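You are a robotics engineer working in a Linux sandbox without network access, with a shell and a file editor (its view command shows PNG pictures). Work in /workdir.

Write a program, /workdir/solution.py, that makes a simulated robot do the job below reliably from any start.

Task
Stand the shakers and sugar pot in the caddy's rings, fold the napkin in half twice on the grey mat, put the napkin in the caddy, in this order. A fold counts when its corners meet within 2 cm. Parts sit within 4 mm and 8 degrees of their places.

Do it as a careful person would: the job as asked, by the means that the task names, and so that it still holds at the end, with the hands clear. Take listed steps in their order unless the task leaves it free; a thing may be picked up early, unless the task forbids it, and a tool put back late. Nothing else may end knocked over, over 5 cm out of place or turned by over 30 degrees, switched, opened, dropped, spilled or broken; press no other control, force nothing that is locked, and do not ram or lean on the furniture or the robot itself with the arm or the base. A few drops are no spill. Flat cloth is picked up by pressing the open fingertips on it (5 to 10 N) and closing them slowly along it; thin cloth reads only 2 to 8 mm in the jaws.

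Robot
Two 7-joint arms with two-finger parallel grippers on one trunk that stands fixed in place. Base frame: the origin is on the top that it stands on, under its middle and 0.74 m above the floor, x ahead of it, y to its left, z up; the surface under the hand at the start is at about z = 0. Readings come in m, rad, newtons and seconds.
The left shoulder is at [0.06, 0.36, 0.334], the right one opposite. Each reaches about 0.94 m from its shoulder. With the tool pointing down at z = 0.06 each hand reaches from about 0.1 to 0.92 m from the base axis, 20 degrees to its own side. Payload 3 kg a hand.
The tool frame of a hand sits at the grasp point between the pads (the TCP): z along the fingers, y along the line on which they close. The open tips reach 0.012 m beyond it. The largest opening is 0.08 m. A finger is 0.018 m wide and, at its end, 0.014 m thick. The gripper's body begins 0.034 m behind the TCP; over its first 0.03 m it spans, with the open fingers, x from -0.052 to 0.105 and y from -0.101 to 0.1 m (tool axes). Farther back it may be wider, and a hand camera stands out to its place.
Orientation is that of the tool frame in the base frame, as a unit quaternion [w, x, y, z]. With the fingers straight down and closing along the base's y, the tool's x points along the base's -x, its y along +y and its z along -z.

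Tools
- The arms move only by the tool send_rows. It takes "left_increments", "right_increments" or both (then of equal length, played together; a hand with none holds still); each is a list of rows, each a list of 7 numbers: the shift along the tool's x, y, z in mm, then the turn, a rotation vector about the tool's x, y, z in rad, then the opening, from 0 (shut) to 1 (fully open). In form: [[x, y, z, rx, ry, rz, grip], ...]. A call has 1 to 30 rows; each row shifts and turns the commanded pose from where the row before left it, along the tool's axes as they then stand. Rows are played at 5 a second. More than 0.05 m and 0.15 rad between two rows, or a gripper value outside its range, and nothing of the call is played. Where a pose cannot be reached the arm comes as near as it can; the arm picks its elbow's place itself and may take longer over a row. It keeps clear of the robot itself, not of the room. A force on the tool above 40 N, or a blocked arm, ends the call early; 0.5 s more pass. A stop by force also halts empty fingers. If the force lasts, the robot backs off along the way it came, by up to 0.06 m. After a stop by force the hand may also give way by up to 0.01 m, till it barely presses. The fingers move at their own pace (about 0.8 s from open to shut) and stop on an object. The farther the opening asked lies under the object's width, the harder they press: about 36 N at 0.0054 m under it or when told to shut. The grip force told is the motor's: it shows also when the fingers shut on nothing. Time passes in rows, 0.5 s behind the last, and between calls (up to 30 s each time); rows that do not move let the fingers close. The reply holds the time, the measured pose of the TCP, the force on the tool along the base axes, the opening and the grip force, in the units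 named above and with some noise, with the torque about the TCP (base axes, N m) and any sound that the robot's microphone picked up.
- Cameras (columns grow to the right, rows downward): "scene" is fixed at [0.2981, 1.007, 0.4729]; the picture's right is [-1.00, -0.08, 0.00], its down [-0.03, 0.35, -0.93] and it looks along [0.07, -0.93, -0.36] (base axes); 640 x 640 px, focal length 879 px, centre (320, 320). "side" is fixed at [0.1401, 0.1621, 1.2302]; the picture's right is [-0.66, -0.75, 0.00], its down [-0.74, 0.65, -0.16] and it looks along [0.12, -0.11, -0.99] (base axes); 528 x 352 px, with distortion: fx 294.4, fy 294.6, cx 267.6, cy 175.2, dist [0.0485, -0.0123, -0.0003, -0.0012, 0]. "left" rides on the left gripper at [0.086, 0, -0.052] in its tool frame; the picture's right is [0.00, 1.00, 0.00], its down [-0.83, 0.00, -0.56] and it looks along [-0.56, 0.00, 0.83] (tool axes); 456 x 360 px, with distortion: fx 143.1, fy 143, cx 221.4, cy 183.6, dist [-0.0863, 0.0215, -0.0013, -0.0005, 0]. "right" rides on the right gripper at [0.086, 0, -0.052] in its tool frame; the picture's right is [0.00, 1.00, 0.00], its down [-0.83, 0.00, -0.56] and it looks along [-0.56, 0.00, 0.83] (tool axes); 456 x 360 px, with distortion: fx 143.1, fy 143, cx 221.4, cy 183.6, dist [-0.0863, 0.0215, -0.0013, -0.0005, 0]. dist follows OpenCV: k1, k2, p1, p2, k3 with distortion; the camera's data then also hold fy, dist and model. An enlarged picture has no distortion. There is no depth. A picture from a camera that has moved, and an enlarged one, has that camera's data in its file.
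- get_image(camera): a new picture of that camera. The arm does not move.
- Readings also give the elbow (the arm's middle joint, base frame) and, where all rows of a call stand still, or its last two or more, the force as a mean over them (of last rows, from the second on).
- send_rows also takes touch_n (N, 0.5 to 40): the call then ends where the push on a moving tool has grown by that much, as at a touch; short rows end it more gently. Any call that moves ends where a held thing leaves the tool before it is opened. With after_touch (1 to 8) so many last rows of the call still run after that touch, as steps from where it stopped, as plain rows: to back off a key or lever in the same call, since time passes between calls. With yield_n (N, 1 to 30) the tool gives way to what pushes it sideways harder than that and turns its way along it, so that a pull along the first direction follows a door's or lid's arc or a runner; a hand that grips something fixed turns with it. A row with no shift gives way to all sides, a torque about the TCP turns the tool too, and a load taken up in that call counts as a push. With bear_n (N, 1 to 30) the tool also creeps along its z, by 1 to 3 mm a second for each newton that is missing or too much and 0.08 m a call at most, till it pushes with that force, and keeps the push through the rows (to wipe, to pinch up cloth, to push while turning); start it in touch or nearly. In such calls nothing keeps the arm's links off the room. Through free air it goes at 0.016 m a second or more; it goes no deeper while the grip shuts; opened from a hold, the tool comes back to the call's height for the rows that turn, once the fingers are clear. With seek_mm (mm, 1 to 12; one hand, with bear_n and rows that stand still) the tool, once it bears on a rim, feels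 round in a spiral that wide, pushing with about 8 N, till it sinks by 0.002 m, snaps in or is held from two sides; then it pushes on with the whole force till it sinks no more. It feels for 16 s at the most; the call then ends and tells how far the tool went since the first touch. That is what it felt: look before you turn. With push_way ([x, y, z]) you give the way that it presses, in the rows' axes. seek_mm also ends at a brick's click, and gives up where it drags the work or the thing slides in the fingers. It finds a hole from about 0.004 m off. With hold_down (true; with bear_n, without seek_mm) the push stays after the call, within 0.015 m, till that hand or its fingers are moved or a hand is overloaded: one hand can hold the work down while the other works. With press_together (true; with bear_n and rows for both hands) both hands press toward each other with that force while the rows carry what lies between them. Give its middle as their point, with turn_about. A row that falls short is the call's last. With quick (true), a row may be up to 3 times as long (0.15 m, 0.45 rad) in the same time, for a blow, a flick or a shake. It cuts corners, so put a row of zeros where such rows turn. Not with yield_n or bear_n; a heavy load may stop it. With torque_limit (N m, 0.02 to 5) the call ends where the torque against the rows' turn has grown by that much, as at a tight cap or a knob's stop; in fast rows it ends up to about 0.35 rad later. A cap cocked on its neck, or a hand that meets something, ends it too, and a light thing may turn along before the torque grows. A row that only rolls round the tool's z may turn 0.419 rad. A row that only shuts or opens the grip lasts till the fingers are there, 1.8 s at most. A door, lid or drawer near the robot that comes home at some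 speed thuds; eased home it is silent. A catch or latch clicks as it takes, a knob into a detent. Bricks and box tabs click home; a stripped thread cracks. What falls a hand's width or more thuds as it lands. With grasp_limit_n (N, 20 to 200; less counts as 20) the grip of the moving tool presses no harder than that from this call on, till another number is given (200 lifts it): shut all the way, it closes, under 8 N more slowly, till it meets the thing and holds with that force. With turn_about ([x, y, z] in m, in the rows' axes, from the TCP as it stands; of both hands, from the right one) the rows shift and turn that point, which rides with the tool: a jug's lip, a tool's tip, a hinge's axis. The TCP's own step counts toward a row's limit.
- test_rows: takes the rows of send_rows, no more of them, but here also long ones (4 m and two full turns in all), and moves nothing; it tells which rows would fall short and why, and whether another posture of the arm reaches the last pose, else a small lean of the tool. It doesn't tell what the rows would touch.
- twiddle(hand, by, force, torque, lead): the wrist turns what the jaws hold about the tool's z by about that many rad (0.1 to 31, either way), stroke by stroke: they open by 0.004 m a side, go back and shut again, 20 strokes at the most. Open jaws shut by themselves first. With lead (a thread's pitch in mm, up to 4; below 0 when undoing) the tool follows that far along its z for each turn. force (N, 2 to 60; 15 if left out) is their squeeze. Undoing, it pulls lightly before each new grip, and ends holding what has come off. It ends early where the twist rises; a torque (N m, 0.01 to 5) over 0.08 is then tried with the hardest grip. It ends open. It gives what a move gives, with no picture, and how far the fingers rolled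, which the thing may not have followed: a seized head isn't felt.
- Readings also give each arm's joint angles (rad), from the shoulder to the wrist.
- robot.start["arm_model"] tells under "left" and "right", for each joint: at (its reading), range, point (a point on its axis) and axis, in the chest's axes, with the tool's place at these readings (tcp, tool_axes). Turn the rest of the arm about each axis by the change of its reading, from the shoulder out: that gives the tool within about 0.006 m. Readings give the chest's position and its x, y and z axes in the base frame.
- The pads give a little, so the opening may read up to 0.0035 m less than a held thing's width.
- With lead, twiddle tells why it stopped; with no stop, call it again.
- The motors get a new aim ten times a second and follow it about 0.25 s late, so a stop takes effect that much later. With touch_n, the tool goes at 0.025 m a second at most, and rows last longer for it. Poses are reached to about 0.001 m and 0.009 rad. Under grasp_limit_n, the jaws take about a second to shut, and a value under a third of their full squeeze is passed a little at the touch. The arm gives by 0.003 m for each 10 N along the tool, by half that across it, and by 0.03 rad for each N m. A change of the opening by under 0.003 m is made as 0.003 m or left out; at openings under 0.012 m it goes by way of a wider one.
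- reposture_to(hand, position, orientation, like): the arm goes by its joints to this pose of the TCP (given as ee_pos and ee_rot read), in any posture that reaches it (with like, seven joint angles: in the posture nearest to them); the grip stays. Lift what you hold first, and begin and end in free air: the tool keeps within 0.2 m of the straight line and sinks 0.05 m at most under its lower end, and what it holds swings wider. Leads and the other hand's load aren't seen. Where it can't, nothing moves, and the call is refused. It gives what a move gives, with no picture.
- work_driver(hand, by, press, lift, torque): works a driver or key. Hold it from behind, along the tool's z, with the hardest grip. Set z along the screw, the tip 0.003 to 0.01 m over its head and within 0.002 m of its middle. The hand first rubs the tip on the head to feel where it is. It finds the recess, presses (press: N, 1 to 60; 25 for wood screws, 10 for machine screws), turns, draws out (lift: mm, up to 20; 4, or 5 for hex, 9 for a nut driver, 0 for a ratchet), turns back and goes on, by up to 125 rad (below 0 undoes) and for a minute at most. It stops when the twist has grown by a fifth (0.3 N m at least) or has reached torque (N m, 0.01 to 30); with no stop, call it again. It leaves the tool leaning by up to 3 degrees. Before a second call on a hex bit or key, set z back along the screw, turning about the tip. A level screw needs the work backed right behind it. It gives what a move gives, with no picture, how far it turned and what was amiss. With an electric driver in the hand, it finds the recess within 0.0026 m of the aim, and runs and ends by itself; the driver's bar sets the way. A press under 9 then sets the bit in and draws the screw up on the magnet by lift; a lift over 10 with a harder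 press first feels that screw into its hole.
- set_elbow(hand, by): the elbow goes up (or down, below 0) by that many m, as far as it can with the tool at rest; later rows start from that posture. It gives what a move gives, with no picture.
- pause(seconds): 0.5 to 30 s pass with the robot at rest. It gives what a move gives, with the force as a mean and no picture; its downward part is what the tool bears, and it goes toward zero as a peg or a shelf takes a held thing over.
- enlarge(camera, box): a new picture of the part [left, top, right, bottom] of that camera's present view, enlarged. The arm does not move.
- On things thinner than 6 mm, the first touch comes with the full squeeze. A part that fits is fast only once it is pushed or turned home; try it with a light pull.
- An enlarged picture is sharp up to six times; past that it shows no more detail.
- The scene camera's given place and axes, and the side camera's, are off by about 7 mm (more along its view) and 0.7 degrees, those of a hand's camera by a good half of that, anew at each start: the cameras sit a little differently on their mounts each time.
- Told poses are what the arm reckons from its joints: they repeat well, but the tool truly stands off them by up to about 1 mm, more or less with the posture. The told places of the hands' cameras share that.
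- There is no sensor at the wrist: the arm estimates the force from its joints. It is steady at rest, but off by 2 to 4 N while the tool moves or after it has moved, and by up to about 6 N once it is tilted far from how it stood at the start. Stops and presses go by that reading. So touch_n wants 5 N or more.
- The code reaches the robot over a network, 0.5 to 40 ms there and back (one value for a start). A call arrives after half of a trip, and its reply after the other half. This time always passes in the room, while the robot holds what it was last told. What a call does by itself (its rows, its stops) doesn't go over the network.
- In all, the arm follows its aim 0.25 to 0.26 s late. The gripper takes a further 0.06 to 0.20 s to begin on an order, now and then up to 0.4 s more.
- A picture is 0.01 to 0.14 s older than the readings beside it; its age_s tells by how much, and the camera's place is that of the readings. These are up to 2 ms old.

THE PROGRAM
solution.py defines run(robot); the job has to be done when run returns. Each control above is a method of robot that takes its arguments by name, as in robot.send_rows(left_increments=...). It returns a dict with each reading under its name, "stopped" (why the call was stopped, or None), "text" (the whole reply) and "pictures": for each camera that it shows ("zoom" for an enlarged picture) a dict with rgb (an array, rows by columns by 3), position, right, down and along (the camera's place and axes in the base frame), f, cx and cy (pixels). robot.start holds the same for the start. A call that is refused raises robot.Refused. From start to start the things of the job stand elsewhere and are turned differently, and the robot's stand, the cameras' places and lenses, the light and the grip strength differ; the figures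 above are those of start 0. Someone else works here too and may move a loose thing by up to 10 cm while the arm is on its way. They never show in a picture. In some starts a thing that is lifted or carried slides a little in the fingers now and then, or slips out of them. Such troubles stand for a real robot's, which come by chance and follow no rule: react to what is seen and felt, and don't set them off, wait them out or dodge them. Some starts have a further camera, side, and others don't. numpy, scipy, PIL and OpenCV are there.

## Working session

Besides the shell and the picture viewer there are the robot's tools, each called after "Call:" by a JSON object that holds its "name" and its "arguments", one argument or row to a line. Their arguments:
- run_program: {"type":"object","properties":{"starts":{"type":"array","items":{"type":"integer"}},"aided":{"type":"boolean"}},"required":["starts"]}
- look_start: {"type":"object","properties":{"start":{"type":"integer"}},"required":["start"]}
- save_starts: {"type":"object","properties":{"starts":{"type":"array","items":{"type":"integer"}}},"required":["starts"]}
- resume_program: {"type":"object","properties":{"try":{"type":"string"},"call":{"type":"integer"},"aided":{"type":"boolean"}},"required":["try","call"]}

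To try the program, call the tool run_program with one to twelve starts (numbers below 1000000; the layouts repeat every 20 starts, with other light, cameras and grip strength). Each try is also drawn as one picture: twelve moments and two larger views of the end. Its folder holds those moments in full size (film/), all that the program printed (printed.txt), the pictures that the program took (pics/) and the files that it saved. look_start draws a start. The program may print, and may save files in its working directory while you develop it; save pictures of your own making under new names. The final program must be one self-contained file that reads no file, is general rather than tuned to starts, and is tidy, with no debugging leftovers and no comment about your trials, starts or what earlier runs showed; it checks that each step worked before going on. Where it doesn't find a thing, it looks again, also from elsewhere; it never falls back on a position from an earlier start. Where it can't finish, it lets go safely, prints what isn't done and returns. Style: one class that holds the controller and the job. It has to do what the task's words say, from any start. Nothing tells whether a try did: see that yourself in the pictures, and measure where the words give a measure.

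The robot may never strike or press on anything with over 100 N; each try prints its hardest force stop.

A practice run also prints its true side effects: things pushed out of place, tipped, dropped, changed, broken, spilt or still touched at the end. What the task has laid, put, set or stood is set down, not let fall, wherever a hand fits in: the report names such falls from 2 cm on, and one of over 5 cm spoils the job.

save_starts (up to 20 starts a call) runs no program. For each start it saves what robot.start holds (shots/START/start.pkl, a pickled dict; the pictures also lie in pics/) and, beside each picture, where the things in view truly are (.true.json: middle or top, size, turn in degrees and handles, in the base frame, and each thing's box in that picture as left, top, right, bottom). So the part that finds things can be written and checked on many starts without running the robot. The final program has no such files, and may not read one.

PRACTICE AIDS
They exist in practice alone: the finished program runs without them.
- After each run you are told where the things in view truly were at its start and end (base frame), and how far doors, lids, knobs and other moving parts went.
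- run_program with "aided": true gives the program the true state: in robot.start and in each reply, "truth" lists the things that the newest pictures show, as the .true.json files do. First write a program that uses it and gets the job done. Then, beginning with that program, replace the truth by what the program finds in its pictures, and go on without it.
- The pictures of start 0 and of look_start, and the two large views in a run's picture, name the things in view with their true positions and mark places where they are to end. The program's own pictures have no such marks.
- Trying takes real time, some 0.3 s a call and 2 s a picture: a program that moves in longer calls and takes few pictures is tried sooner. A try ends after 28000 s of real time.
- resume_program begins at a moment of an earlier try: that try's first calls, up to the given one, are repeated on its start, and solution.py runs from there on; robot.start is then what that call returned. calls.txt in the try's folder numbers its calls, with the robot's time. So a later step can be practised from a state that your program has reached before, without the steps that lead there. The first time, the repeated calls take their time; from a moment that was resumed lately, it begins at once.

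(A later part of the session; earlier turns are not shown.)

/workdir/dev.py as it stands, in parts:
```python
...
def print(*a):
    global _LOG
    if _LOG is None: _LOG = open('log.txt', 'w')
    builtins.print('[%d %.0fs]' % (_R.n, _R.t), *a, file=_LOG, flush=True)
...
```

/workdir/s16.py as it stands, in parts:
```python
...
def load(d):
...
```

```bash
cd /workdir; cat dev.py e.py mk.sh mkfinal.sh tb.sh; cat src/45_hand.py; cat src/00_head.py
```

```text
# ================= dev harness
import pickle, time, builtins, traceback, sys
np.set_printoptions(precision=4, suppress=True, linewidth=220)
_LOG = None
_R = None
def print(*a):
    global _LOG
    if _LOG is None: _LOG = open('log.txt', 'w')
    builtins.print('[%d %.0fs]' % (_R.n, _R.t), *a, file=_LOG, flush=True)
def say(*a): builtins.print(*a)
class Proxy:
    def __init__(s, robot):
        global _R
        _R = s; s.r = robot; s.start = robot.start; s.Refused = robot.Refused; s.n = 0; s.t = 0; s.truth = robot.start.get('truth'); s.job = None
    def __getattr__(s, name):
        f = getattr(s.r, name)
        def call(**k):
            r = f(**k); s.n += 1; s.t = r.get('t', s.t)
            if r.get('truth'): s.truth = r['truth']
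            if r.get('stopped') and 'limit' in r['stopped']: print('STOP', [(np.round(r[h+'_ft_force']).tolist(), np.round(r[h+'_ee_pos'],3).tolist(), r[h+'_grip_width'], np.round(r[h+'_joint angles'],2).tolist()) for h in HANDS if h in r['stopped']])
            if name != 'test_rows':
                extra = [l for l in r['text'].split('\n') if l and not l.startswith(('left_', 'right_', 'chest', 't:', 'left joints', 'right joints', 'stops so far', 'zoom', 'picture'))]
                if extra and name not in ('enlarge', 'get_image'): print('   >>', sys._getframe(2).f_code.co_name, ' | '.join(extra)[:230])
            elif 'fall short' in r['text']: print('   test', r['text'][:110])
            for cam, p in r.get('pictures', {}).items():
                j = s.job
                pickle.dump({**p, 'truth': r.get('truth'), 'hand': k.get('camera'), 'mount': j.mount.get(k.get('camera'), np.zeros(6)), 'mat': j.mat, 'caddy': j.caddy,
                             'poses': {h: (j.position(h), j.rotation(h).as_matrix(), j.width(h)) for h in HANDS}}, open('p%03d.pkl' % s.n, 'wb'))
                print('   pic', k.get('camera'), sys._getframe(2).f_code.co_name, sys._getframe(1).f_code.co_name)
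            return r
        return call
def begin(robot, state=None):
    """state: folder of an earlier try, when resuming"""
    P = Proxy(robot)
    if state:
        st = pickle.load(open(state + '/state.pkl', 'rb')); P.start = pickle.load(open(state + '/start.pkl', 'rb'))
    job = CaddyJob(P); P.job = job
    if state:
        job.__dict__.update(st); job.reading = P.pause(seconds=0.5)
        job.opening = {h: (job.width(h) if job.width(h) > 0.008 else 0.0) for h in HANDS}
    pickle.dump({k: v for k, v in P.start.items()}, open('start.pkl', 'wb'))
    return job
def keep(job):
    pickle.dump({k: v for k, v in job.__dict__.items() if k not in ('robot', 'reading', 'opening', 'lens')}, open('state.pkl', 'wb')); print('KEEP')
def guarded(f):
    def run(robot):
        try: f(robot)
        except Exception:
            print(traceback.format_exc()); say('EXC', traceback.format_exc().strip().split('\n')[-1][:110])
    return run
def trueK(job, tag, look=True):
    T = _R.r.get_image(camera='side' if 'side' in _R.start['pictures'] else 'scene').get('truth') if look else _R.truth
    if look: _R.n += 1
    for t in T or []:
        if t['name'] == 'napkin':
            K = np.array(t['own_corners']); g = [round(length(K[i] - K[j]) * 1000) for i, j in ((0,1),(2,3),(0,3),(1,2),(0,2),(1,3))]
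            print('K', tag, (K * 1000).round().astype(int).tolist(), 'open', t['lies_open'], 'top', t['top_z'], 'gaps', g); return K
def skip_things(job):
    job.find_workplace(); job.locate_caddy(); job.filled = {0, 1, 2}
def snap(job, point, half, cam='scene'):
    v = make_view(_R.start['pictures'][cam]); c = project(v, np.array(point, float)); r = v['f'] * half / length(point - v['eye'])
    size = np.array(v['rgb'].shape[1::-1]); box = np.r_[np.clip(c - r, 0, size - 20), np.clip(c + r, 20, size)]
    job.robot.enlarge(camera=cam, box=box.astype(int).tolist())
def between(job): return (job.position('left') + job.position('right')) / 2
def variant(first):
    import os
    return max(int(d[:3]) for d in os.listdir('/workdir/runs') if d[:3].isdigit() and os.path.exists('/workdir/runs/' + d + '/calls.txt')) + 1 - first
def layout(job):
    import json
    T = [t['centre'][:2] for t in _R.start['truth'] if t['name'] in ('shaker', 'sugar pot')]
    def d(k):
        S = [t['centre'][:2] for f in ('scene', 'left', 'right') for t in json.load(open('/workdir/shots/%d/pics/000_%s.true.json' % (k, f)))['things'] if t['name'] in ('shaker', 'sugar pot')]
        return sum(min(length(np.subtract(a, b)) for b in S) for a in T)
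    return min(range(20), key=d)
def both(job, tag, grips):
    for hand in grips: job.look(hand, job.position(hand)[:2], 0.06, 0.02)
    trueK(job, tag, False); print('tcp', [job.position(h).tolist() for h in HANDS])
def resumed(robot, folders):
    for f in folders:
        if any(abs(float(l.split()[1]) - robot.start['t']) < 0.06 for l in open('/workdir/runs/' + f + '/calls.txt') if l[0].isdigit() and 'enlarge' in l):
            st = pickle.load(open('/workdir/runs/' + f + '/start.pkl', 'rb'))
            if length(np.subtract(st['arm_model']['left']['point'][0], robot.start.get('arm_model', st['arm_model'])['left']['point'][0])) < 1e-6:
                job = begin(robot, '/workdir/runs/' + f); print('FROM', f); return job
def until(job, folds):
    for _ in range(7):
        job.last = o = job.see_napkin()
        if job.folds == folds: keep(job); return
        if job.folds: is_folded(o, 1); job.film = True; job.fold_again(quadrangle(o)); job.film = False
        else: job.fold_once(o)
_carry = CaddyJob.carry
def carry(self, grips, stations, step=0.015):
    if not getattr(self, 'film', 0) or len(self.held) < 2 or len(stations) == 2: return _carry(self, grips, stations, step)
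    for part in ([stations[:2], stations[2:]] if len(stations) == 4 else [stations[:1], stations[1:2], stations[2:4], stations[4:]]):
        _carry(self, grips, part, step); snap(self, (0.525, -0.13, 0.06), 0.115); trueK(self, 'st', False)
CaddyJob.carry = carry
@guarded
def run(robot):
    job = begin(robot)
    skip_things(job); until(job, 2); is_folded(job.last, 2); o = job.last; snap(job, (0.525, -0.13, 0.06), 0.115)
cd /workdir; cat src/[0-8]*.py dev.py e.py > solution.py; python3 -c "import ast;ast.parse(open('solution.py').read())"; python3 -m pyflakes solution.py 2>/dev/null | grep -v "imported but\|redefinition" | head
cd /workdir; cat src/[0-9]*.py | grep -v '#D$' > final.py; cp final.py solution.py; python3 -m pyflakes solution.py; wc -l solution.py; awk 'length>120{print FILENAME": "FNR}' solution.py
cd /workdir; date; python3 s12.py $1; python3 s15.py $1 | cut -c1-20,49-79,108- | head -n -6; python3 s14.py $1 | tail -3;  for d in runs/$1*; do echo ${d:14} $(grep -m1 "shape 2" $d/log.txt | sed 's/.*\]\] //' | tr -s ' '); done | awk '{printf "%s | ", $0} NR%4==0{print ""}'


# ---------------------------------------------------------------- the hand's room

def hand_points(opening):
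    """Points on the fingers, body, camera and wrist, in the tool frame."""
    def block(xs, ys, zs):
        return np.stack(np.meshgrid(xs, ys, zs), -1).reshape(-1, 3)

    across = np.linspace(-0.101, 0.101, 15)
    parts = [block((-0.009, 0.009), np.outer((-1, 1), (opening / 2, opening / 2 + thick)).ravel(), z)
             for z, thick in ((0.012, 0.014), (-0.011, 0.02), (-0.034, 0.028))]
    parts += [block((-0.02, 0.0, 0.02), across, -0.034), block((-0.032, 0.032), across, (-0.05, -0.08, -0.11)),
              block(-0.052, (-0.02, 0.02), (-0.05, -0.085)),
              block((0.05, 0.07, 0.088, 0.105), (-0.015, 0.015), (-0.047, -0.066))]
    parts += [circle(np.zeros(2), 0.05, z, 10)[0] for z in (-0.12, -0.17, -0.22, -0.27)]
    return np.concatenate(parts)


def clearance(points, posts, fence):
    """Least distance of some points from upright posts (x, y, radius, bottom, top) and from the plane x = fence."""
    posts = np.asarray(posts, float)[:, None]
    beside = np.linalg.norm(points[:, :2] - posts[..., :2], axis=2) - posts[..., 2]
    above = np.maximum(points[:, 2] - posts[..., 4], posts[..., 3] - points[:, 2])
    return min(np.maximum(beside, above).min(), fence - points[:, 0].max())


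def swept(points, poses):
    """Where points of the tool frame pass on the way through poses (position, rotation)."""
    passed = []
    for (a, first), (b, second) in zip(poses, poses[1:]):
        swing = (first.inv() * second).as_rotvec()
        for part in np.linspace(0, 1, 2 + int(length(b - a) / 0.015 + length(swing) / 0.15)):
            passed.append(a + part * (b - a) + (first * Rotation.from_rotvec(part * swing)).apply(points))
    return np.concatenate(passed)


def backed_off(position, rotation, distance=0.1):
    return position - rotation.apply(distance * UP)


def yaw_of(rotation):
    return heading(rotation.apply([-1.0, 0.0, 0.0]))
"""Set the caddy: shakers and sugar pot into their rings, then the napkin, folded twice, into the tray."""
from collections import namedtuple
from itertools import product

import cv2
import numpy as np
from scipy import ndimage
from scipy.optimize import least_squares, minimize
from scipy.spatial.transform import Rotation

HANDS = ("left", "right")
UP = np.array([0.0, 0.0, 1.0])
```

```bash
cd /workdir; cat src/70_stand.py
```

```text
    # ------------------------------------------------------------ the shakers and the pot

    def locate_caddy(self):
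        for centre in ((0.42, 0.1), (0.42, 0.28), (0.42, -0.08)):
            view = self.look_from_above("right", np.array(centre), 0.36)
            rough = find_caddy(view)
            if rough is None:
                continue
            caddy, match = fit_caddy(self.look("right", in_frame(rough, (-0.03, 0.0)), 0.17, CADDY_TOP), rough, 0.01, 0.05)
            if match > 0.58:
                self.caddy = caddy
                return
        raise RuntimeError("the caddy wasn't found")

    def ring_place(self, ring):
        return in_frame(self.caddy, RINGS[ring][1])

    def seated(self, ring):
        return Thing(RINGS[ring][0], self.ring_place(ring), None, CADDY_FLOOR)

    def fence(self):
        """How far ahead the hands may go: little beyond the mat and the caddy."""
        return max(rectangle(self.mat)[:, 0].max(), self.caddy[0] + TRAY_HALF) + 0.05

    def survey(self):
        """Find the shakers and the pot that aren't in the rings yet."""
        wanted = [kind for ring, (kind, _, _) in enumerate(RINGS) if ring not in self.filled]
        views = []
        for hand, centre, shift in SURVEY_POSES:
            self.park(OTHER[hand])
            views.append(self.look_from_above(hand, np.array(centre), 0.25, shift, pitch=0.45, top=THING_TOP))
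            if len(views) > 1:
                self.loose = find_things(views, wanted, [self.ring_place(ring) for ring in self.filled])
                if len(self.loose) == len(wanted):
                    return
        if not self.loose:
            raise RuntimeError(f"the {wanted[0]} wasn't found")

    def posts(self, taken):
        """What a hand must keep clear of: the robot's own parts, the caddy and the things but for one."""
        posts = [(0.0, 0.0, 0.08, 0.0, 0.14)]
        posts += [(*self.ring_place(ring), bore + RING_WALL, 0.0, CADDY_TOP) for ring, (_, _, bore) in enumerate(RINGS)]
        rim = rectangle((*self.caddy, *[2 * TRAY_HALF - 0.01] * 2))
        posts += [(*point, 0.007, 0.0, CADDY_TOP) for a, b in zip(rim, np.roll(rim, 1, 0))
                  for point in np.linspace(a, b, 14, endpoint=False)]
        for x, y, z in self.shoulder.values():
            posts += [(x, y, 0.075, 0.0, z), (x, y, 0.13, z - 0.07, z + 0.1)]
        for thing in self.loose + [self.seated(ring) for ring in self.filled]:
            radius = THINGS[thing.kind]["radius"]
            if thing is not taken and thing.yaw is None:
                posts.append((*thing.place, radius, 0.0, THING_TOP + thing.floor))
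            elif thing is not taken:
                posts += [(*thing.place + k * direction(thing.yaw), radius, 0.0, 2 * radius) for k in (-0.035, 0.0, 0.01)]
        return posts

    def hand_yaws(self, hand, position, pitch, opening, posts, yaws=None):
        """Those of some yaws with which a hand can go to a place along its fingers, as (merit, yaw)."""
        points, fence, options = hand_points(opening), self.fence(), []
        for yaw in np.arange(24) * np.pi / 12 if yaws is None else yaws:
            rotation = pointing_down(yaw, pitch)
            if all(self.reaches(hand, backed_off(position, rotation, back), rotation) for back in (0, 0.1)):
                passed = [backed_off(position, rotation, back) + rotation.apply(points) for back in (0, 0.03, 0.06, 0.1)]
                room = clearance(np.concatenate(passed), posts, fence)
                if room > 0.002:
                    turn = abs(wrap(yaw - self.bearing(hand, position)))
                    options.append((min(room, 0.012) + 0.1 * min(room, 0.04) - 0.0012 * turn, yaw))
        return options

    def side_spot(self):
        return self.mat[:2] + [0.03, 0.1]

    def goals(self, hand, thing, pitch, yaw, posts):
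        """Where a thing, taken with this pitch and yaw, can be put next, as (merit, thing as put, tool rotation).

        A standing thing goes into a ring. A fallen one is stood up on the mat if it is held steeply enough,
        else laid there so that it can be.
        """
        opening = 2 * THINGS[thing.kind]["radius"] + 0.014
        if thing.yaw is None:
            ends = [(-0.002 * ring, self.seated(ring), pitch) for ring in range(len(RINGS))
                    if RINGS[ring][0] == thing.kind and ring not in self.filled]
        else:
            upright = Thing(thing.kind, self.side_spot(), None, 0.0)
            ends = [(0.05, upright, pitch - np.pi / 2) if pitch == STEEP else (0.0, upright._replace(yaw=0.0), pitch)]
        goals = []
        for bonus, put, last_pitch in ends:
            for merit, last_yaw in self.hand_yaws(hand, hold_point(put), last_pitch, opening, posts):
                if put.yaw is not None:
                    put = put._replace(yaw=thing.yaw + last_yaw - yaw)
                    merit += 0.01 * np.sin(put.yaw)
                goals.append((merit + bonus, put, pointing_down(last_yaw, last_pitch)))
        return sorted(goals, key=lambda goal: -goal[0])[:2]

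    def carrying_way(self, hand, thing, taking, goal, posts):
        """The lowest way, to above a goal, on which hand and load pass over the napkin and clear all else."""
        grasp, shape = hold_point(thing), THINGS[thing.kind]
        load = [girdle(thing, UP, shape["radius"], z, np.arange(8) * np.pi / 4)[0] for z in (0.0, 0.035, 0.07)]
        points = np.r_[hand_points(2 * shape["radius"]), taking.inv().apply(np.concatenate(load) - grasp)]
        for height in max(grasp[2], goal[0][2] - CADDY_FLOOR) + np.array([0.048, 0.07, 0.095]):
            for short in (0.0, 0.09):
                way = self.route(hand, (grasp, taking), (goal[0] - [short, 0.0, 0.0], goal[1]), height)[:3]
                way += [(at(goal[0], height), goal[1])] * bool(short)
                if clearance(swept(points, way), posts, self.fence()) > 0.006:
                    return way
        return None

    def plan_transfer(self, thing):
        """A hand, its rotation, its way and the thing as put down, for moving a thing; None if there are none."""
        posts, grasp, plans = self.posts(thing), hold_point(thing), []
        opening = 2 * THINGS[thing.kind]["radius"] + 0.026
        if thing.yaw is None:
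            grips = [(pitch, None) for pitch in (0.0, 0.2, -0.2, -0.4, -0.6)]
        else:
            grips = [(pitch, [yaw]) for pitch in (0.0, 0.3, 0.6, -0.2) for yaw in (thing.yaw, thing.yaw + np.pi)]
            grips.append((STEEP, [thing.yaw]))
        for hand in HANDS:
            for pitch, yaws in grips:
                options = self.hand_yaws(hand, grasp, pitch, opening, posts, yaws)
                for gain, put, setting in self.goals(hand, thing, pitch, options[0][1], posts) if options else ():
                    plans += [(merit + gain - 0.006 * abs(pitch), hand, pointing_down(yaw, pitch), put, setting)
                              for merit, yaw in options]
        for _, hand, taking, put, setting in sorted(plans, key=lambda plan: -plan[0])[:60]:
            goal = (hold_point(put), setting)
            way = self.carrying_way(hand, thing, taking, goal, posts)
            if way:
                self.park(OTHER[hand])
                coming = self.route(hand, self.pose(hand), (backed_off(grasp, taking), taking), CLEAR_HEIGHT)
                if self.feasible({hand: coming + [(grasp,)] + way + [goal, (backed_off(*goal),)]}):
                    return hand, taking, way, put
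        return None

    def inspect(self, hand, thing, rotation):
        """The thing's pose as seen from where the hand is about to take it."""
        self.travel(hand, backed_off(hold_point(thing), rotation), rotation, 2 * THINGS[thing.kind]["radius"] + 0.026)
        seen, edges, band = fit_thing([self.look(hand, thing.place, 0.07, THING_TOP)], thing, 0.045, ANY_YAW)
        print("inspect", seen, edges, band)  #D
        if edges[0] < 0.56 or edges[0] + band[0] < 0.72:
            raise RuntimeError(f"the {thing.kind} isn't where it was")
        return seen

    def take_thing(self, hand, thing, rotation):
        grasp, diameter = hold_point(thing), 2 * THINGS[thing.kind]["radius"]
        if thing.yaw is not None:
            rotation = Rotation.from_euler("z", wrap(2 * (thing.yaw - yaw_of(rotation))) / 2) * rotation
            grasp = grasp + 0.002 * UP
        self.move({hand: [(backed_off(grasp, rotation, 0.05), rotation)]})
        if self.move({hand: [(grasp,)]}, touch_n=9) and length(self.position(hand) - grasp) > 0.012:
            raise RuntimeError(f"the hand met something on its way to the {thing.kind}")
        self.set_opening({hand: 0.0}, grasp_limit_n=40)
        if abs(self.width(hand) - diameter) > 0.007:
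            raise RuntimeError(f"the {thing.kind} wasn't caught")
        self.held = [hand]

    def let_go(self, hand):
        self.set_opening({hand: min(FULL_OPENING, self.width(hand) + 0.016)})
        self.held = []
        self.move({hand: [(backed_off(*self.pose(hand), 0.05),), (backed_off(*self.pose(hand)),)]}, 0.025)

    def put_in_ring(self, hand, ring):
        kind, height = RINGS[ring][0], hold_point(self.seated(ring))[2]
        self.check_caddy(hand, 0.005)
        for offset in FEELING_ROUND:
            above = max(height + CADDY_TOP + 0.002, min(self.position(hand)[2] + 0.004, height + CADDY_TOP + 0.012))
            self.move({hand: [(at(self.position(hand), above),), (at(self.ring_place(ring) + offset, above),)]}, 0.02)
            self.lower(hand, height - 0.008)
            print("depth", self.position(hand)[2] - height)  #D
            if self.position(hand)[2] < height + 0.013:
                break
        else:
            raise RuntimeError(f"the {kind} didn't go into its ring")
        if self.position(hand)[2] > height + 0.003:
            self.lower(hand, height - 0.004, 10)
        self.let_go(hand)
        if not self.check_caddy(hand, 0.005) or not self.ring_holds(hand, ring):
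            self.caddy = None
            raise RuntimeError(f"the {kind} doesn't stand in its ring")
        self.filled.add(ring)

    def check_caddy(self, hand, reach):
        """Refine the caddy's pose from where the hand is; whether it is seen there."""
        view = self.look(hand, in_frame(self.caddy, (-0.11, 0.0)), np.array([0.08, 0.13]), CADDY_TOP)
        caddy, match = fit_caddy(view, self.caddy, reach, 0.016)
        print("caddy", caddy, match)  #D
        if match > 0.56:
            self.caddy = caddy
        return match > 0.56

    def ring_holds(self, hand, ring):
        thing = self.seated(ring)
        seen, edges, _ = fit_thing([self.look(hand, thing.place, 0.05, THING_TOP)], thing, 0.008)
        print("seated", seen.place - thing.place, edges)  #D
        return edges[0] > 0.6 and length(seen.place - thing.place) < 0.005

    def move_one_thing(self):
        """Take the next loose thing a stage further: onto its foot, or into a ring."""
        for thing in sorted(self.loose, key=lambda thing: (length(thing.place - self.side_spot()) > 0.08,
                                                           thing.kind, -thing.place[0])):
            plan = self.plan_transfer(thing)
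            if plan:
                break
        else:
            raise RuntimeError("no way to take the shakers or the pot was found")
        hand, taking, way, put = plan
        print("plan", thing, hand, round(yaw_of(taking), 2), way[0][0][2].round(3), len(way), put)  #D
        seen = self.inspect(hand, thing, taking)
        self.loose = [seen if other is thing else other for other in self.loose]
        if (length(seen.place - thing.place) > 0.01 or (seen.yaw is None) != (thing.yaw is None)
                or (seen.yaw is not None and abs(wrap(seen.yaw - thing.yaw)) > 0.3)):
            return
        self.take_thing(hand, seen, taking)
        self.loose = [other for other in self.loose if other is not seen]
        self.move({hand: [(at(self.position(hand), way[0][0][2]),), *way[1:], (hold_point(put) + 0.04 * UP,)]}, 0.022)
        if put.floor:
            self.put_in_ring(hand, min(range(len(RINGS)), key=lambda ring: length(self.ring_place(ring) - put.place)))
        else:
            self.lower(hand, hold_point(put)[2] - 0.01)
            self.let_go(hand)
            self.loose.append(put)

    def stand_things(self):
        troubles = 0
        for _ in range(30):
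            try:
                if self.caddy is None:
                    self.locate_caddy()
                if len(self.filled) == len(RINGS):
                    return
                if not self.loose:
                    self.survey()
                self.move_one_thing()
            except (RuntimeError, self.robot.Refused) as trouble:
                print(f"Trouble: {trouble}")
                troubles += 1
                self.loose = []
                self.withdraw()
                if troubles > 6:
                    break
        raise RuntimeError("the shakers and the pot aren't all in their rings")

    def withdraw(self):
        """After a trouble: set down what is still held, on the mat if that can be reached, and lift the hands."""
        hands, self.held = self.held, []
        for hand in (hand for hand in hands if self.width(hand) > 0.02):
            spot = self.side_spot()
            self.attempt(self.move, {hand: [(backed_off(*self.pose(hand), 0.03),)]})
            self.attempt(self.travel, hand, at(spot, 0.1), self.rotation(hand), step=0.022)
            self.attempt(self.lower, hand, 0.012)
        for hand in HANDS:
            if self.position(hand)[2] < CLEAR_HEIGHT - 0.01:
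                self.attempt(self.let_go, hand)
        self.park_both()
```

```bash
cd /workdir; cat s12.py; cat s16.py; grep -n -A6 "no way there" runs/134_start25/log.txt | cut -c1-260 | head -20
```

```text
# s12.py runs: spread and B,C,D - A at every stage after fold 2
import sys,glob,re,ast,numpy as np
f=lambda v:'(%d %d %d)'%tuple(np.round(v))
for d in sorted(sum([glob.glob(f'/workdir/runs/{a}*') for a in sys.argv[1:] if a[0]!='-'],[]),key=lambda d:(d[:17],int(d.split('start')[1]))):
    L=open(d+'/log.txt').read().split('\n'); E=[]; s=d[23:]; tcp=None
    for l in L:
        m=re.search(r'K (\w+) (\[\[.*\]\])',l)
        if m: E.append((m.group(1),np.array(ast.literal_eval(m.group(2))),tcp))
        elif '] tcp ' in l: tcp=np.array(ast.literal_eval(l.split('tcp ')[1]))*1000
        elif '] VAR' in l: s+=' '+re.sub(r'0\.0|[(), ]+',' ',l.split('VAR')[1]).replace('  ',' ').strip()+':'
        elif 'w pinch' in l: E.append(('w',ast.literal_eval(l.split('pinch ')[1]),0))
        elif 'Trouble' in l: E.append(('T',0,0))
    tags=[e[0] for e in E]; s+=' n%d'%tags.count('seen0')
    if 'seen1' in tags:
        i=len(tags)-1-tags[::-1].index('seen1'); h=max(j for j in range(i) if tags[j]=='held'); K,T=E[h][1:]
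        B=np.argmin(np.linalg.norm(K-T[0],axis=1)); C=np.argmin(np.linalg.norm(K-T[1],axis=1)); A,D=sorted(set(range(4))-{B,C},key=lambda j:E[i][1][j,0])[:2]
        K=E[i][1]; s+=' F1 %d,%d'%(np.linalg.norm(K[B]-K[A]),np.linalg.norm(K[C]-K[D])); on=False
        for t,K,T in E[i+1:]:
            on=on or t=='seen2'
            if t=='T': s+=' T'
            if not on or t=='T': continue
            if t=='w': s+=' w%d'%(K[0]*1e4); continue
            sp=np.linalg.norm(K[:,None]-K,axis=2).max()
            if t=='seen2': s+=' |'+(''.join(f(K[j]-K[A]) for j in (B,C,D)) if '-s' not in sys.argv else '')+' %d'%sp
            elif '-i' in sys.argv: s+=' %s%d'%(t[0],sp)
    tr=[l.split('Trouble:')[1][:60] for l in L if 'Trouble' in l]
    print(s,*(['T%d'%len(tr),tr[-1]] if tr else []))
# s16.py runs: pass rates by several criteria (fold 1, mat, tray)
import sys,glob,re,ast,numpy as np
def load(d):
    L=open(d+'/log.txt').read().split('\n'); E=[]; tcp=None
    for l in L:
        m=re.search(r'K (\w+) (\[\[.*\]\])',l)
        if m: E.append((m.group(1),np.array(ast.literal_eval(m.group(2))),tcp))
        elif '] tcp ' in l: tcp=np.array(ast.literal_eval(l.split('tcp ')[1]))*1000
    tags=[e[0] for e in E]
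    if 'seen1' not in tags or 'seen2' not in tags: return None
    i=len(tags)-1-tags[::-1].index('seen1'); h=max(j for j in range(i) if tags[j]=='held'); K,T=E[h][1:]
    B=np.argmin(np.linalg.norm(K-T[0],axis=1)); C=np.argmin(np.linalg.norm(K-T[1],axis=1)); A,D=sorted(set(range(4))-{B,C},key=lambda j:E[i][1][j,0])[:2]
    return [(t,K[[A,B,C,D]]) for t,K,_ in E[i:]]
def crit(K):
    pw=lambda K:np.linalg.norm(K[:,None]-K,axis=2)
    return pw(K).max(),pw(K[:,:2]).max(),max(pw(K)[i,(i+1)%4] for i in range(4)),np.linalg.norm(K-K.mean(0),axis=1).max()
if __name__=='__main__':
  for a in sys.argv[1:]:
    R=[];X=[]
    for d in glob.glob(f'/workdir/runs/{a}*'):
        E=load(d)
        if not E: continue
        S=[K for t,K in E if t=='seen2']; K=E[0][1]
        R.append([max(np.linalg.norm(K[0]-K[1]),np.linalg.norm(K[2]-K[3])),*crit(S[0]),*crit(S[-1])]); X.append([(k[1:]-k[0]).ravel() for k in (S[0],S[-1])])
    R=np.array(R); X=np.array(X); print(a,len(R),'pass F1 | mat 3d xy ring centre | tray', (R<=20).sum(0), 'median',np.median(R,0).round())
    ok=np.abs(X).max((1,2))<50; print('  mean',X[ok].mean(0).round().astype(int).tolist(),'\n  std ',X[ok].std(0).round().astype(int).tolist())
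102:Refused: it found no way there; nothing moved
103-
```

```bash
cd /workdir; for d in runs/13[1-4]_start*; do n=$(grep -c "K seen0" $d/log.txt); echo "${d:5} n$n $(grep ' open 0' $d/log.txt | grep -v '] K ' | tail -1 | sed 's/.*open //' | cut -c1-120) $(grep -m1 'w pinch' $d/log.txt | sed 's/.*pinch //')"; done | sort -k2,2 | cut -c1-170; python3 s12.py 131 132 133 134 -s | cut -c1-60 | sort -k2,2 | awk '{printf "%s ; ", $0} NR%3==0{print ""}'
```

```text
131_start23 n2 0.81 False [([284, -393], np.float64(0.45)), ([570, -429], np.float64(0.84)), ([574, -121], np.float64(0.83)), ([236, -1 [0.0023, 0.002]
131_start27 n2 0.81 False [([275, -399], np.float64(0.75)), ([564, -427], np.float64(0.94)), ([563, -114], np.float64(0.84)), ([238, -1 [0.0024, 0.0021]
132_start20 n2 0.84 False [([268, -427], np.float64(0.69)), ([567, -427], np.float64(0.79)), ([572, -122], np.float64(0.9)), ([247, -10 [0.002, 0.0023]
132_start26 n2 0.82 False [([271, -405], np.float64(0.83)), ([563, -426], np.float64(0.91)), ([575, -123], np.float64(0.82)), ([242, -1 [0.0021, 0.0023]
132_start28 n2 0.85 False [([271, -424], np.float64(0.86)), ([569, -424], np.float64(0.89)), ([577, -118], np.float64(0.73)), ([246, -1 [0.0019, 0.0022]
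133_start21 n2 0.8 False [([281, -391], np.float64(0.67)), ([570, -425], np.float64(0.84)), ([576, -122], np.float64(0.71)), ([244, -11 [0.0022, 0.0022]
133_start28 n2 0.82 False [([270, -421], np.float64(0.83)), ([566, -423], np.float64(0.9)), ([563, -118], np.float64(0.68)), ([249, -10 [0.0023, 0.0022]
133_start31 n2 0.81 False [([277, -404], np.float64(0.83)), ([565, -422], np.float64(0.81)), ([573, -117], np.float64(0.67)), ([241, -1 [0.0022, 0.0022]
134_start21 n2 0.8 False [([276, -402], np.float64(0.84)), ([568, -427], np.float64(0.81)), ([568, -121], np.float64(0.77)), ([244, -11 [0.0022, 0.0022]
134_start28 n2 0.81 False [([277, -392], np.float64(0.77)), ([565, -428], np.float64(0.92)), ([576, -121], np.float64(0.82)), ([245, -1 [0.0022, 0.0022]
131_start20 n3 0.87 False [([270, -410], np.float64(0.88)), ([566, -391], np.float64(0.74)), ([571, -90], np.float64(0.73)), ([245, -71 [0.002, 0.0083]
131_start21 n3 0.86 False [([273, -414], np.float64(0.83)), ([569, -394], np.float64(0.89)), ([577, -98], np.float64(0.77)), ([252, -76 [0.0022, 0.0022]
131_start22 n3 0.87 False [([272, -416], np.float64(0.83)), ([567, -395], np.float64(0.79)), ([574, -93], np.float64(0.84)), ([243, -80 [0.0022, 0.0023]
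131_start24 n3 0.87 False [([273, -428], np.float64(0.85)), ([568, -411], np.float64(0.92)), ([580, -109], np.float64(0.8)), ([244, -95 [0.0022, 0.0022]
131_start25 n3 0.87 False [([274, -414], np.float64(0.79)), ([568, -393], np.float64(0.79)), ([573, -85], np.float64(0.63)), ([245, -78 [0.0021, 0.0021]
131_start26 n3 0.86 False [([269, -412], np.float64(0.86)), ([564, -391], np.float64(0.86)), ([568, -91], np.float64(0.8)), ([242, -74] [0.0023, 0.0023]
131_start28 n3 0.87 False [([266, -412], np.float64(0.82)), ([560, -393], np.float64(0.83)), ([570, -89], np.float64(0.78)), ([241, -73 [0.0019, 0.0022]
131_start29 n3 0.86 False [([270, -413], np.float64(0.81)), ([563, -390], np.float64(0.92)), ([572, -88], np.float64(0.8)), ([242, -76] [0.0023, 0.0023]
131_start30 n3 0.86 False [([272, -411], np.float64(0.84)), ([567, -388], np.float64(0.95)), ([571, -87], np.float64(0.72)), ([244, -73 [0.0025, 0.0022]
131_start31 n3 0.86 False [([273, -419], np.float64(0.79)), ([568, -390], np.float64(0.76)), ([566, -92], np.float64(0.76)), ([239, -82 [0.0022, 0.0022]
132_start21 n3 0.86 False [([270, -419], np.float64(0.8)), ([563, -392], np.float64(0.8)), ([566, -95], np.float64(0.7)), ([239, -81],  [0.0022, 0.0021]
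132_start22 n3 0.86 False [([271, -415], np.float64(0.8)), ([566, -391], np.float64(0.82)), ([567, -94], np.float64(0.76)), ([239, -81] [0.0023, 0.0023]
132_start23 n3 0.87 False [([270, -417], np.float64(0.75)), ([569, -394], np.float64(0.73)), ([573, -94], np.float64(0.75)), ([245, -77 [0.0023, 0.0023]
132_start24 n3 0.88 False [([265, -412], np.float64(0.81)), ([560, -400], np.float64(0.81)), ([566, -85], np.float64(0.82)), ([243, -75 [0.0019, 0.0022]
132_start25 n3 0.87 False [([274, -420], np.float64(0.75)), ([569, -395], np.float64(0.72)), ([572, -85], np.float64(0.83)), ([240, -84 [0.0021, 0.0023]
132_start27 n3 0.87 False [([268, -414], np.float64(0.87)), ([563, -392], np.float64(0.87)), ([570, -91], np.float64(0.85)), ([243, -76 [0.0021, 0.0021]
132_start29 n3 0.86 False [([265, -415], np.float64(0.8)), ([557, -397], np.float64(0.74)), ([566, -87], np.float64(0.74)), ([237, -79] [0.0023, 0.0021]
132_start30 n3 0.87 False [([270, -410], np.float64(0.81)), ([564, -391], np.float64(0.77)), ([571, -85], np.float64(0.7)), ([245, -73] [0.0022, 0.0025]
132_start31 n3 0.87 False [([269, -414], np.float64(0.86)), ([564, -396], np.float64(0.9)), ([572, -88], np.float64(0.8)), ([245, -76], [0.002, 0.002]
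133_start20 n3 0.87 False [([270, -417], np.float64(0.87)), ([563, -393], np.float64(0.79)), ([566, -84], np.float64(0.85)), ([238, -79 [0.0023, 0.0023]
133_start22 n3 0.87 False [([271, -416], np.float64(0.84)), ([566, -395], np.float64(0.87)), ([571, -90], np.float64(0.84)), ([242, -79 [0.0022, 0.0023]
133_start23 n3 0.89 False [([272, -419], np.float64(0.8)), ([569, -389], np.float64(0.68)), ([561, -74], np.float64(0.74)), ([234, -81] [0.0023, 0.0023]
133_start24 n3 0.82 False [([326, -428], np.float64(0.81)), ([573, -392], np.float64(0.83)), ([572, -94], np.float64(0.72)), ([236, -10 [0.0022, 0.0022]
133_start25 n3 0.86 False [([271, -421], np.float64(0.78)), ([566, -401], np.float64(0.86)), ([578, -101], np.float64(0.76)), ([246, -8 [0.0021, 0.0021]
133_start26 n3 0.84 False [([285, -424], np.float64(0.86)), ([565, -390], np.float64(0.91)), ([564, -96], np.float64(0.88)), ([235, -93 [0.0021, 0.0023]
133_start27 n3 0.86 False [([270, -415], np.float64(0.89)), ([566, -393], np.float64(0.83)), ([573, -93], np.float64(0.84)), ([244, -77 [0.0021, 0.0021]
133_start29 n3 0.86 False [([275, -422], np.float64(0.88)), ([570, -396], np.float64(0.9)), ([571, -99], np.float64(0.74)), ([242, -89] [0.0019, 0.0021]
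133_start30 n3 0.86 False [([274, -412], np.float64(0.85)), ([569, -393], np.float64(0.86)), ([578, -95], np.float64(0.78)), ([251, -75 [0.0025, 0.0022]
134_start20 n3 0.88 False [([271, -419], np.float64(0.78)), ([566, -391], np.float64(0.86)), ([560, -77], np.float64(0.78)), ([237, -81 [0.002, 0.0023]
134_start23 n3 0.84 False [([291, -432], np.float64(0.78)), ([588, -394], np.float64(0.81)), ([568, -95], np.float64(0.81)), ([253, -10 [0.0023, 0.0023]
134_start24 n3 0.87 False [([272, -420], np.float64(0.77)), ([568, -397], np.float64(0.7)), ([568, -90], np.float64(0.68)), ([241, -83] [0.0019, 0.0022]
134_start25 n3 0.86 False [([270, -409], np.float64(0.83)), ([564, -387], np.float64(0.88)), ([572, -88], np.float64(0.78)), ([243, -72 [0.0023, 0.0021]
134_start29 n3 0.86 False [([273, -414], np.float64(0.84)), ([567, -389], np.float64(0.77)), ([571, -91], np.float64(0.68)), ([244, -78 [0.0023, 0.0021]
134_start30 n3 0.86 False [([277, -417], np.float64(0.79)), ([572, -390], np.float64(0.77)), ([569, -93], np.float64(0.79)), ([239, -88 [0.0022, 0.0022]
20 0 0: n2 F1 12,20 | 25 w36 T | 21 T1  stopped in row 5 (le ; 20 0 0: n3 F1 10,14 | 21 w33 | 17 ; 22 0 1: n3 F1 11,15 | 16 w47 | 21 ; 
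22 0 1: n3 F1 11,18 | 22 w28 | 20 ; 24 0 0: n3 F1 12,15 | 30 w25 | 41 ; 24 0 0: n3 F1 14,15 | 15 w31 | 15 ; 
26 0 1: n2 F1 13,12 | 30 w25 | 27 ; 26 0 1: n3 F1 18,21 | 24 w23 | 23 ; 28 0 0: n2 F1 12,15 | 25 w28 | 17 ; 
28 0 0: n2 F1 14,15 | 16 w35 | 27 ; 30 0 1: n3 F1 10,11 | 19 w31 | 26 ; 30 0 1: n3 F1 12,18 | 23 w34 | 26 ; 
21 1 0: n2 F1 12,21 | 21 w30 | 20 ; 21 1 0: n3 F1 11,15 | 38 w31 | 31 ; 23 1 1: n3 F1 13,13 | 18 w43 | 20 ; 
23 1 1: n3 F1 14,15 | 14 w35 | 14 ; 25 1 0: n3 F1 11,16 | 31 w41 | 32 ; 25 1 0: n3 F1 13,17 | 22 w28 | 22 ; 
27 1 1: n3 F1 11,14 | 16 w32 | 14 ; 27 1 1: n3 F1 12,10 | 26 w32 | 25 ; 29 1 0: n3 F1 10,20 | 14 w21 | 18 ; 
29 1 0: n3 F1 11,15 | 22 w47 | 29 ; 31 1 1: n2 F1 11,16 | 18 w31 | 20 ; 31 1 1: n3 F1 13,17 | 17 w34 | 19 ; 
21 n2 F1 13,11 | 16 ; 23 n2 F1 13,15 | 10 w39 | 11 ; 27 n2 F1 11,11 | 15 w32 | 13 ; 
28 n2 F1 22,22 | 25 ; 20 n3 F1 12,12 | 15 ; 20 n3 F1 13,25 | 15 w33 | 16 ; 
21 n3 F1 11,14 | 32 w36 | 30 ; 22 n3 F1 9,15 | 21 w62 | 17 ; 23 n3 F1 14,15 | 18 ; 
24 n3 F1 11,17 | 17 w99 | 19 ; 24 n3 F1 14,15 | 14 ; 25 n3 F1 12,12 | 22 w28 | 25 ; 
25 n3 F1 12,14 ; 26 n3 F1 13,16 | 15 w37 | 14 ; 28 n3 F1 13,14 | 22 w25 | 22 ; 
29 n3 F1 11,14 | 13 w46 | 14 ; 29 n3 F1 12,13 | 21 ; 30 n3 F1 10,16 | 28 ; 
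30 n3 F1 11,7 | 19 w53 | 18 ; 31 n3 F1 13,15 | 17 w34 | 20 ; 
```

```bash
cd /workdir; python3 s16.py 131 134; python3 s14.py 134 | cut -c1-200; cat s14.py | head -30; cat s18.py
```

```text
131 12 pass F1 | mat 3d xy ring centre | tray [11  8 10 11 11  8 10  9 12] median [15. 17. 14. 15. 11. 18. 16. 16. 10.]
  mean [[-10, -6, 0, -8, -4, 4, 1, -7, 10], [-13, 2, 0, -13, 4, 4, -6, 4, 9]] 
  std  [[2, 2, 0, 8, 6, 4, 4, 2, 5], [2, 4, 0, 7, 7, 4, 5, 6, 5]]
134 7 pass F1 | mat 3d xy ring centre | tray [6 4 5 6 7 4 5 6 7] median [16. 18. 14. 18. 12. 18. 14. 18. 12.]
  mean [[-9, -5, 0, -7, -3, 1, 1, -4, 12], [-9, -5, 0, -7, -3, 1, 1, -4, 12]] 
  std  [[3, 6, 0, 4, 11, 0, 9, 9, 4], [3, 6, 0, 4, 11, 0, 9, 9, 4]]
134 20 ( -8   7) (  2   4) (  7   4) (  1  -3) (  0   0) (  4   1) (  0   1) (  7  -2) (-11  -4) ( -4  -7)
134 21 ( -6   2) (  4   8) (  6   3) ( -1  -4) (  1  -1) (  7  -1) ( 12 -10) ( 18  -7) ( -2 -11) (  4  -8)
134 23 (-14   2) (  0   5) (  6   6) (  0  -5) (  0  -3) (  4   4) (  5  -6) ( 15  -4) ( -5 -13) (  5 -11)
134 24 (-12   3) (  2   4) (  9   3) ( -1  -1) (  0  -4) (  3   2) (  3  -6) (  9  -5) ( -9  -7) ( -3  -6)
134 28 (-16  10) (  4   5) ( 16 -19) (  2  -5) (  0   0) (  6   1) (  7   3) (  6  -2) (-15  21) (-16  16)
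134 29 ( -9   4) (  2   3) (  8   2) (  0  -3) ( -2   1) (  6   1) (  6  -4) ( 18  -5) ( -6  -8) (  6  -9)
134 30 ( -9  11) (  3   3) ( 11   0) (  0  -3) (-15  -2) (  1   4) ( -5   3) ( 11   0) ( -2   1) ( 14  -2)
        C-aim     D-aim     Amid-P    Bmid-P   dA laid   dA end    C-P       D-P       C-A       D-A
mean   (-11   6) (  2   5) (  9   0) (  0  -3) ( -2  -1) (  4   2) (  4  -3) ( 12  -4) ( -7  -3) (  1  -4)
std    (  3   3) (  1   2) (  3   8) (  1   1) (  5   2) (  2   2) (  5   5) (  5   2) (  4  11) (  9   9)
# s14.py runs: error budget of fold 2 (all relative to the planned corner P): A,B at mid | A at laid, end | C,D at end ; C,D - aimed corner before the pinch
import sys,glob,re,ast,numpy as np
f=lambda v:'(%3d %3d)'%tuple(np.round(v[:2])); R=[]
for d in sorted(sum([glob.glob(f'/workdir/runs/{a}*') for a in sys.argv[1:] if a[0]!='-'],[]),key=lambda d:(d[:17],int(d.split('start')[1]))):
    L=open(d+'/log.txt').read().split('\n'); E=[]; s=d[14:17]+' %2s'%d[23:]; tcp=None
    for l in L:
        m=re.search(r'K (\w+) (\[\[.*\]\])',l)
        if m: E.append((m.group(1),np.array(ast.literal_eval(m.group(2))),tcp))
        elif '] tcp ' in l: tcp=np.array(ast.literal_eval(l.split('tcp ')[1]))*1000
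        elif '] w at' in l or '] w aim' in l: E.append((l.split()[3],np.array([float(x) for x in re.findall(r'-?\d+\.',l.split(' w ')[1])]).reshape(-1,2),0))
    tags=[e[0] for e in E]
    if 'seen2' in tags:
        i=tags.index('seen1'); h=max(j for j in range(i) if tags[j]=='held'); K,T=E[h][1:]
        B=np.argmin(np.linalg.norm(K-T[0],axis=1)); C=np.argmin(np.linalg.norm(K-T[1],axis=1)); A,D=sorted(set(range(4))-{B,C},key=lambda j:E[i][1][j,0])[:2]
        G={}
        for t,K,T in E[i:]: G.setdefault(t,K[:,:2])
        P=G['at'][1]; Q=G['aim'][1]
        r=[G['aimed'][C]-Q,G['aimed'][D]-Q,G['mid'][A]-P,G['mid'][B]-P,G['laid'][A]-G['mid'][A],G['seen2'][A]-G['laid'][A],G['seen2'][C]-P,G['seen2'][D]-P,G['seen2'][C]-G['seen2'][A],G['seen2'][D]-G['seen2'][A]]
        if np.abs(r).max()<45: R.append(r)
        print(s,*map(f,r))
print('        C-aim     D-aim     Amid-P    Bmid-P   dA laid   dA end    C-P       D-P       C-A       D-A'); print('mean  ',*map(f,np.mean(R,0))); print('std   ',*map(f,np.std(R,0)))
from s16 import *
import cv2
R=[];N=[]
for a in sys.argv[1:]:
    for d in sorted(glob.glob(f'/workdir/runs/{a}*')):
        E=load(d)
        if not E: continue
        g=lambda t,k=0:[K for tt,K in E if tt==t][k]
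        s1,h,m,l,s2,tr=g('seen1'),g('held'),g('mid'),g('laid'),g('seen2'),g('seen2',-1)
        if np.ptp(s2,axis=0).max()>50: continue
        R.append(np.r_[(s1[2]-s1[3])[:2],(s2[2]-s2[3])[:2],(s2[3]-s2[0])[:2],(l[0]-m[0])[:2],(s2[0]-l[0])[:2],(s2[1]-s2[0])[:2],(tr[3]-tr[0]-s2[3]+s2[0])[:2],(l[2]-l[3]),s2[3,2]]); N.append(d[15:17]+'.'+d[23:])
R=np.array(R); names='cd0x cd0y cdx cdy dax day slx sly enx eny bax bay trx try lx ly lz dz'.split()
pairs=[('cd0x','cdx'),('cd0y','cdy'),('cdx','cdy'),('slx','dax'),('slx','cdx'),('dax','day'),('cdx','dax'),('cdy','try')]
ims=[]
for p,q in pairs:
    im=np.full((400,400,3),255,np.uint8); x,y=R[:,names.index(p)],R[:,names.index(q)]; px=lambda u,v:(int(200+u*7),int(200-v*7))
    for t in range(-30,31,10): cv2.line(im,px(t,-30),px(t,30),(200,200,200) if t else (0,0,0)); cv2.line(im,px(-30,t),px(30,t),(200,200,200) if t else (0,0,0))
    for n,u,v in zip(N,x,y): cv2.putText(im,n[3:],px(u-.7,v-.6),0,.35,{'25':(0,0,0),'31':(0,0,255),'32':(0,160,0),'33':(255,0,0)}.get(n[:2],(200,0,200)))
    cv2.putText(im,p+' -> '+q+' r=%.2f'%np.corrcoef(x,y)[0,1],(5,14),0,.5,(0,0,0)); ims.append(im)
cv2.imwrite('v/m.png',np.vstack([np.hstack(ims[:4]),np.hstack(ims[4:])]))
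```

```bash
cd /workdir; cat > s19.py <<'EOF'
# s19.py runs: per try, slide of A in the landing, and the worst pair on mat and in tray
from s16 import *
f=lambda v:'(%3d %3d)'%tuple(np.round(v[:2])); rows=[]
def worst(K):
    P=np.linalg.norm(K[:,None]-K,axis=2); i,j=np.unravel_index(P.argmax(),P.shape); return '%s%s %2d %s'%('ABCD'[i],'ABCD'[j],P.max(),str((K[j]-K[i]).astype(int).tolist()).replace(' ',''))
for a in sys.argv[1:]:
    for d in sorted(glob.glob(f'/workdir/runs/{a}*')):
        E=load(d)
        if not E: continue
        g=lambda t,k=0:[K for tt,K in E if tt==t][k]
        s1,h,m,l,s2,tr=g('seen1'),g('held'),g('mid'),g('laid'),g('seen2'),g('seen2',-1)
        rows.append((np.linalg.norm((l[0]-m[0])[:2]),'%s.%-3s sl%s %-20s %-20s'%(d[15:17],d[23:],f(l[0]-m[0]),worst(s2),worst(tr))))
for i,(_,r) in enumerate(sorted(rows)): print(r,end='\n' if i%2 else ' | ')
EOF
python3 s19.py 131 132 133 134
```

```text
31.23  sl(  0   0) AB 10 [-8,-7,0]      AB 11 [-11,-2,0]     | 31.27  sl(  0   0) AD 15 [-2,-9,12]     AC 13 [-13,-5,0]    
33.21  sl(  0   0) AC 21 [-15,-16,0]    BD 20 [8,-11,15]     | 33.29  sl(  0   0) AD 14 [-4,-13,6]     AB 18 [-12,14,0]    
34.20  sl(  0   0) AD 15 [-4,-7,13]     AD 15 [-4,-7,13]     | 34.28  sl(  0   0) AC 25 [-15,21,1]     AC 25 [-15,21,1]    
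31.31  sl( -1   0) BD 17 [10,-3,14]     AD 20 [-9,9,16]      | 32.22  sl( -1   0) BD 22 [19,-6,11]     AD 20 [-5,17,10]    
33.20  sl(  1   0) BD 21 [17,-4,13]     BD 17 [13,2,11]      | 33.25  sl(  1  -1) BD 22 [15,-5,16]     BD 22 [14,-9,15]    
33.31  sl( -1  -1) CD 18 [13,-10,8]     AC 20 [-20,0,-2]     | 34.21  sl(  1  -1) BD 16 [12,0,12]      BD 16 [12,0,12]     
31.22  sl( -2  -1) BD 21 [15,-5,14]     AC 17 [-11,9,10]     | 31.24  sl( -2   1) BD 17 [11,-6,12]     AB 19 [-16,11,0]    
32.23  sl( -2   1) BD 18 [14,1,12]      BD 20 [14,1,15]      | 34.29  sl( -2   1) BD 21 [15,-4,15]     BD 21 [15,-4,15]    
31.25  sl( -3   0) AC 22 [-20,-2,11]    AC 25 [-23,3,10]     | 34.23  sl(  0  -3) AD 18 [5,-11,14]     AD 18 [5,-11,14]    
32.20  sl( -3   2) AD 25 [18,-11,14]    BD 21 [11,16,9]      | 32.31  sl( -3   2) BD 17 [11,-2,13]     BD 19 [14,0,14]     
32.29  sl( -4   0) CD 22 [18,-2,13]     AC 29 [-20,22,0]     | 34.24  sl(  0  -4) BD 14 [7,0,13]       BD 14 [7,0,13]      
31.26  sl( -2  -4) BD 15 [9,0,13]       BD 14 [9,6,9]        | 32.27  sl(  5   0) BD 16 [11,-1,12]     BD 14 [7,2,12]      
33.23  sl( -1  -5) AD 14 [-6,-3,13]     AC 14 [-13,-7,2]     | 32.28  sl( -4  -4) CD 16 [10,-2,13]     AC 27 [-20,19,0]    
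32.24  sl(  7  -1) BD 15 [10,-2,12]     AC 15 [-11,11,1]     | 32.30  sl( -7   1) BD 23 [19,7,12]      BD 26 [22,8,13]     
31.20  sl( -8   1) BC 15 [13,-7,4]      CD 16 [-6,15,-5]     | 33.22  sl( -8  -1) BD 16 [13,-2,10]     BD 21 [20,8,3]      
32.26  sl( -8   2) CD 30 [9,-27,12]     CD 27 [1,-26,10]     | 31.28  sl( -9   0) BD 22 [17,1,14]      BD 22 [10,10,17]    
32.25  sl(-11   1) BD 31 [28,-8,13]     BD 32 [30,-4,12]     | 31.21  sl(-11  -2) CD 32 [24,-18,13]    AC 30 [-29,9,0]     
33.26  sl(-12   0) BD 24 [20,5,13]      AC 23 [-4,17,-16]    | 33.27  sl(-12   1) BD 26 [17,-11,17]    BD 25 [16,-13,15]   
31.30  sl(-13   2) BD 19 [19,2,3]       AC 18 [-2,17,8]      | 32.21  sl(-14   0) BD 38 [37,2,12]      BD 31 [26,17,6]     
34.30  sl(-15  -2) BD 28 [26,1,12]      BD 28 [26,1,12]      | 33.30  sl(-17   0) AC 19 [-14,-11,8]    AD 26 [-2,-25,7]    
33.28  sl(-17   1) CD 25 [21,-2,15]     CD 17 [14,-3,10]     | 31.29  sl(-19   6) BD 13 [9,0,10]       AC 14 [-13,-1,6]    
33.24  sl(-20  -2) BD 30 [26,-5,16]     BD 41 [37,16,8]      | 
```

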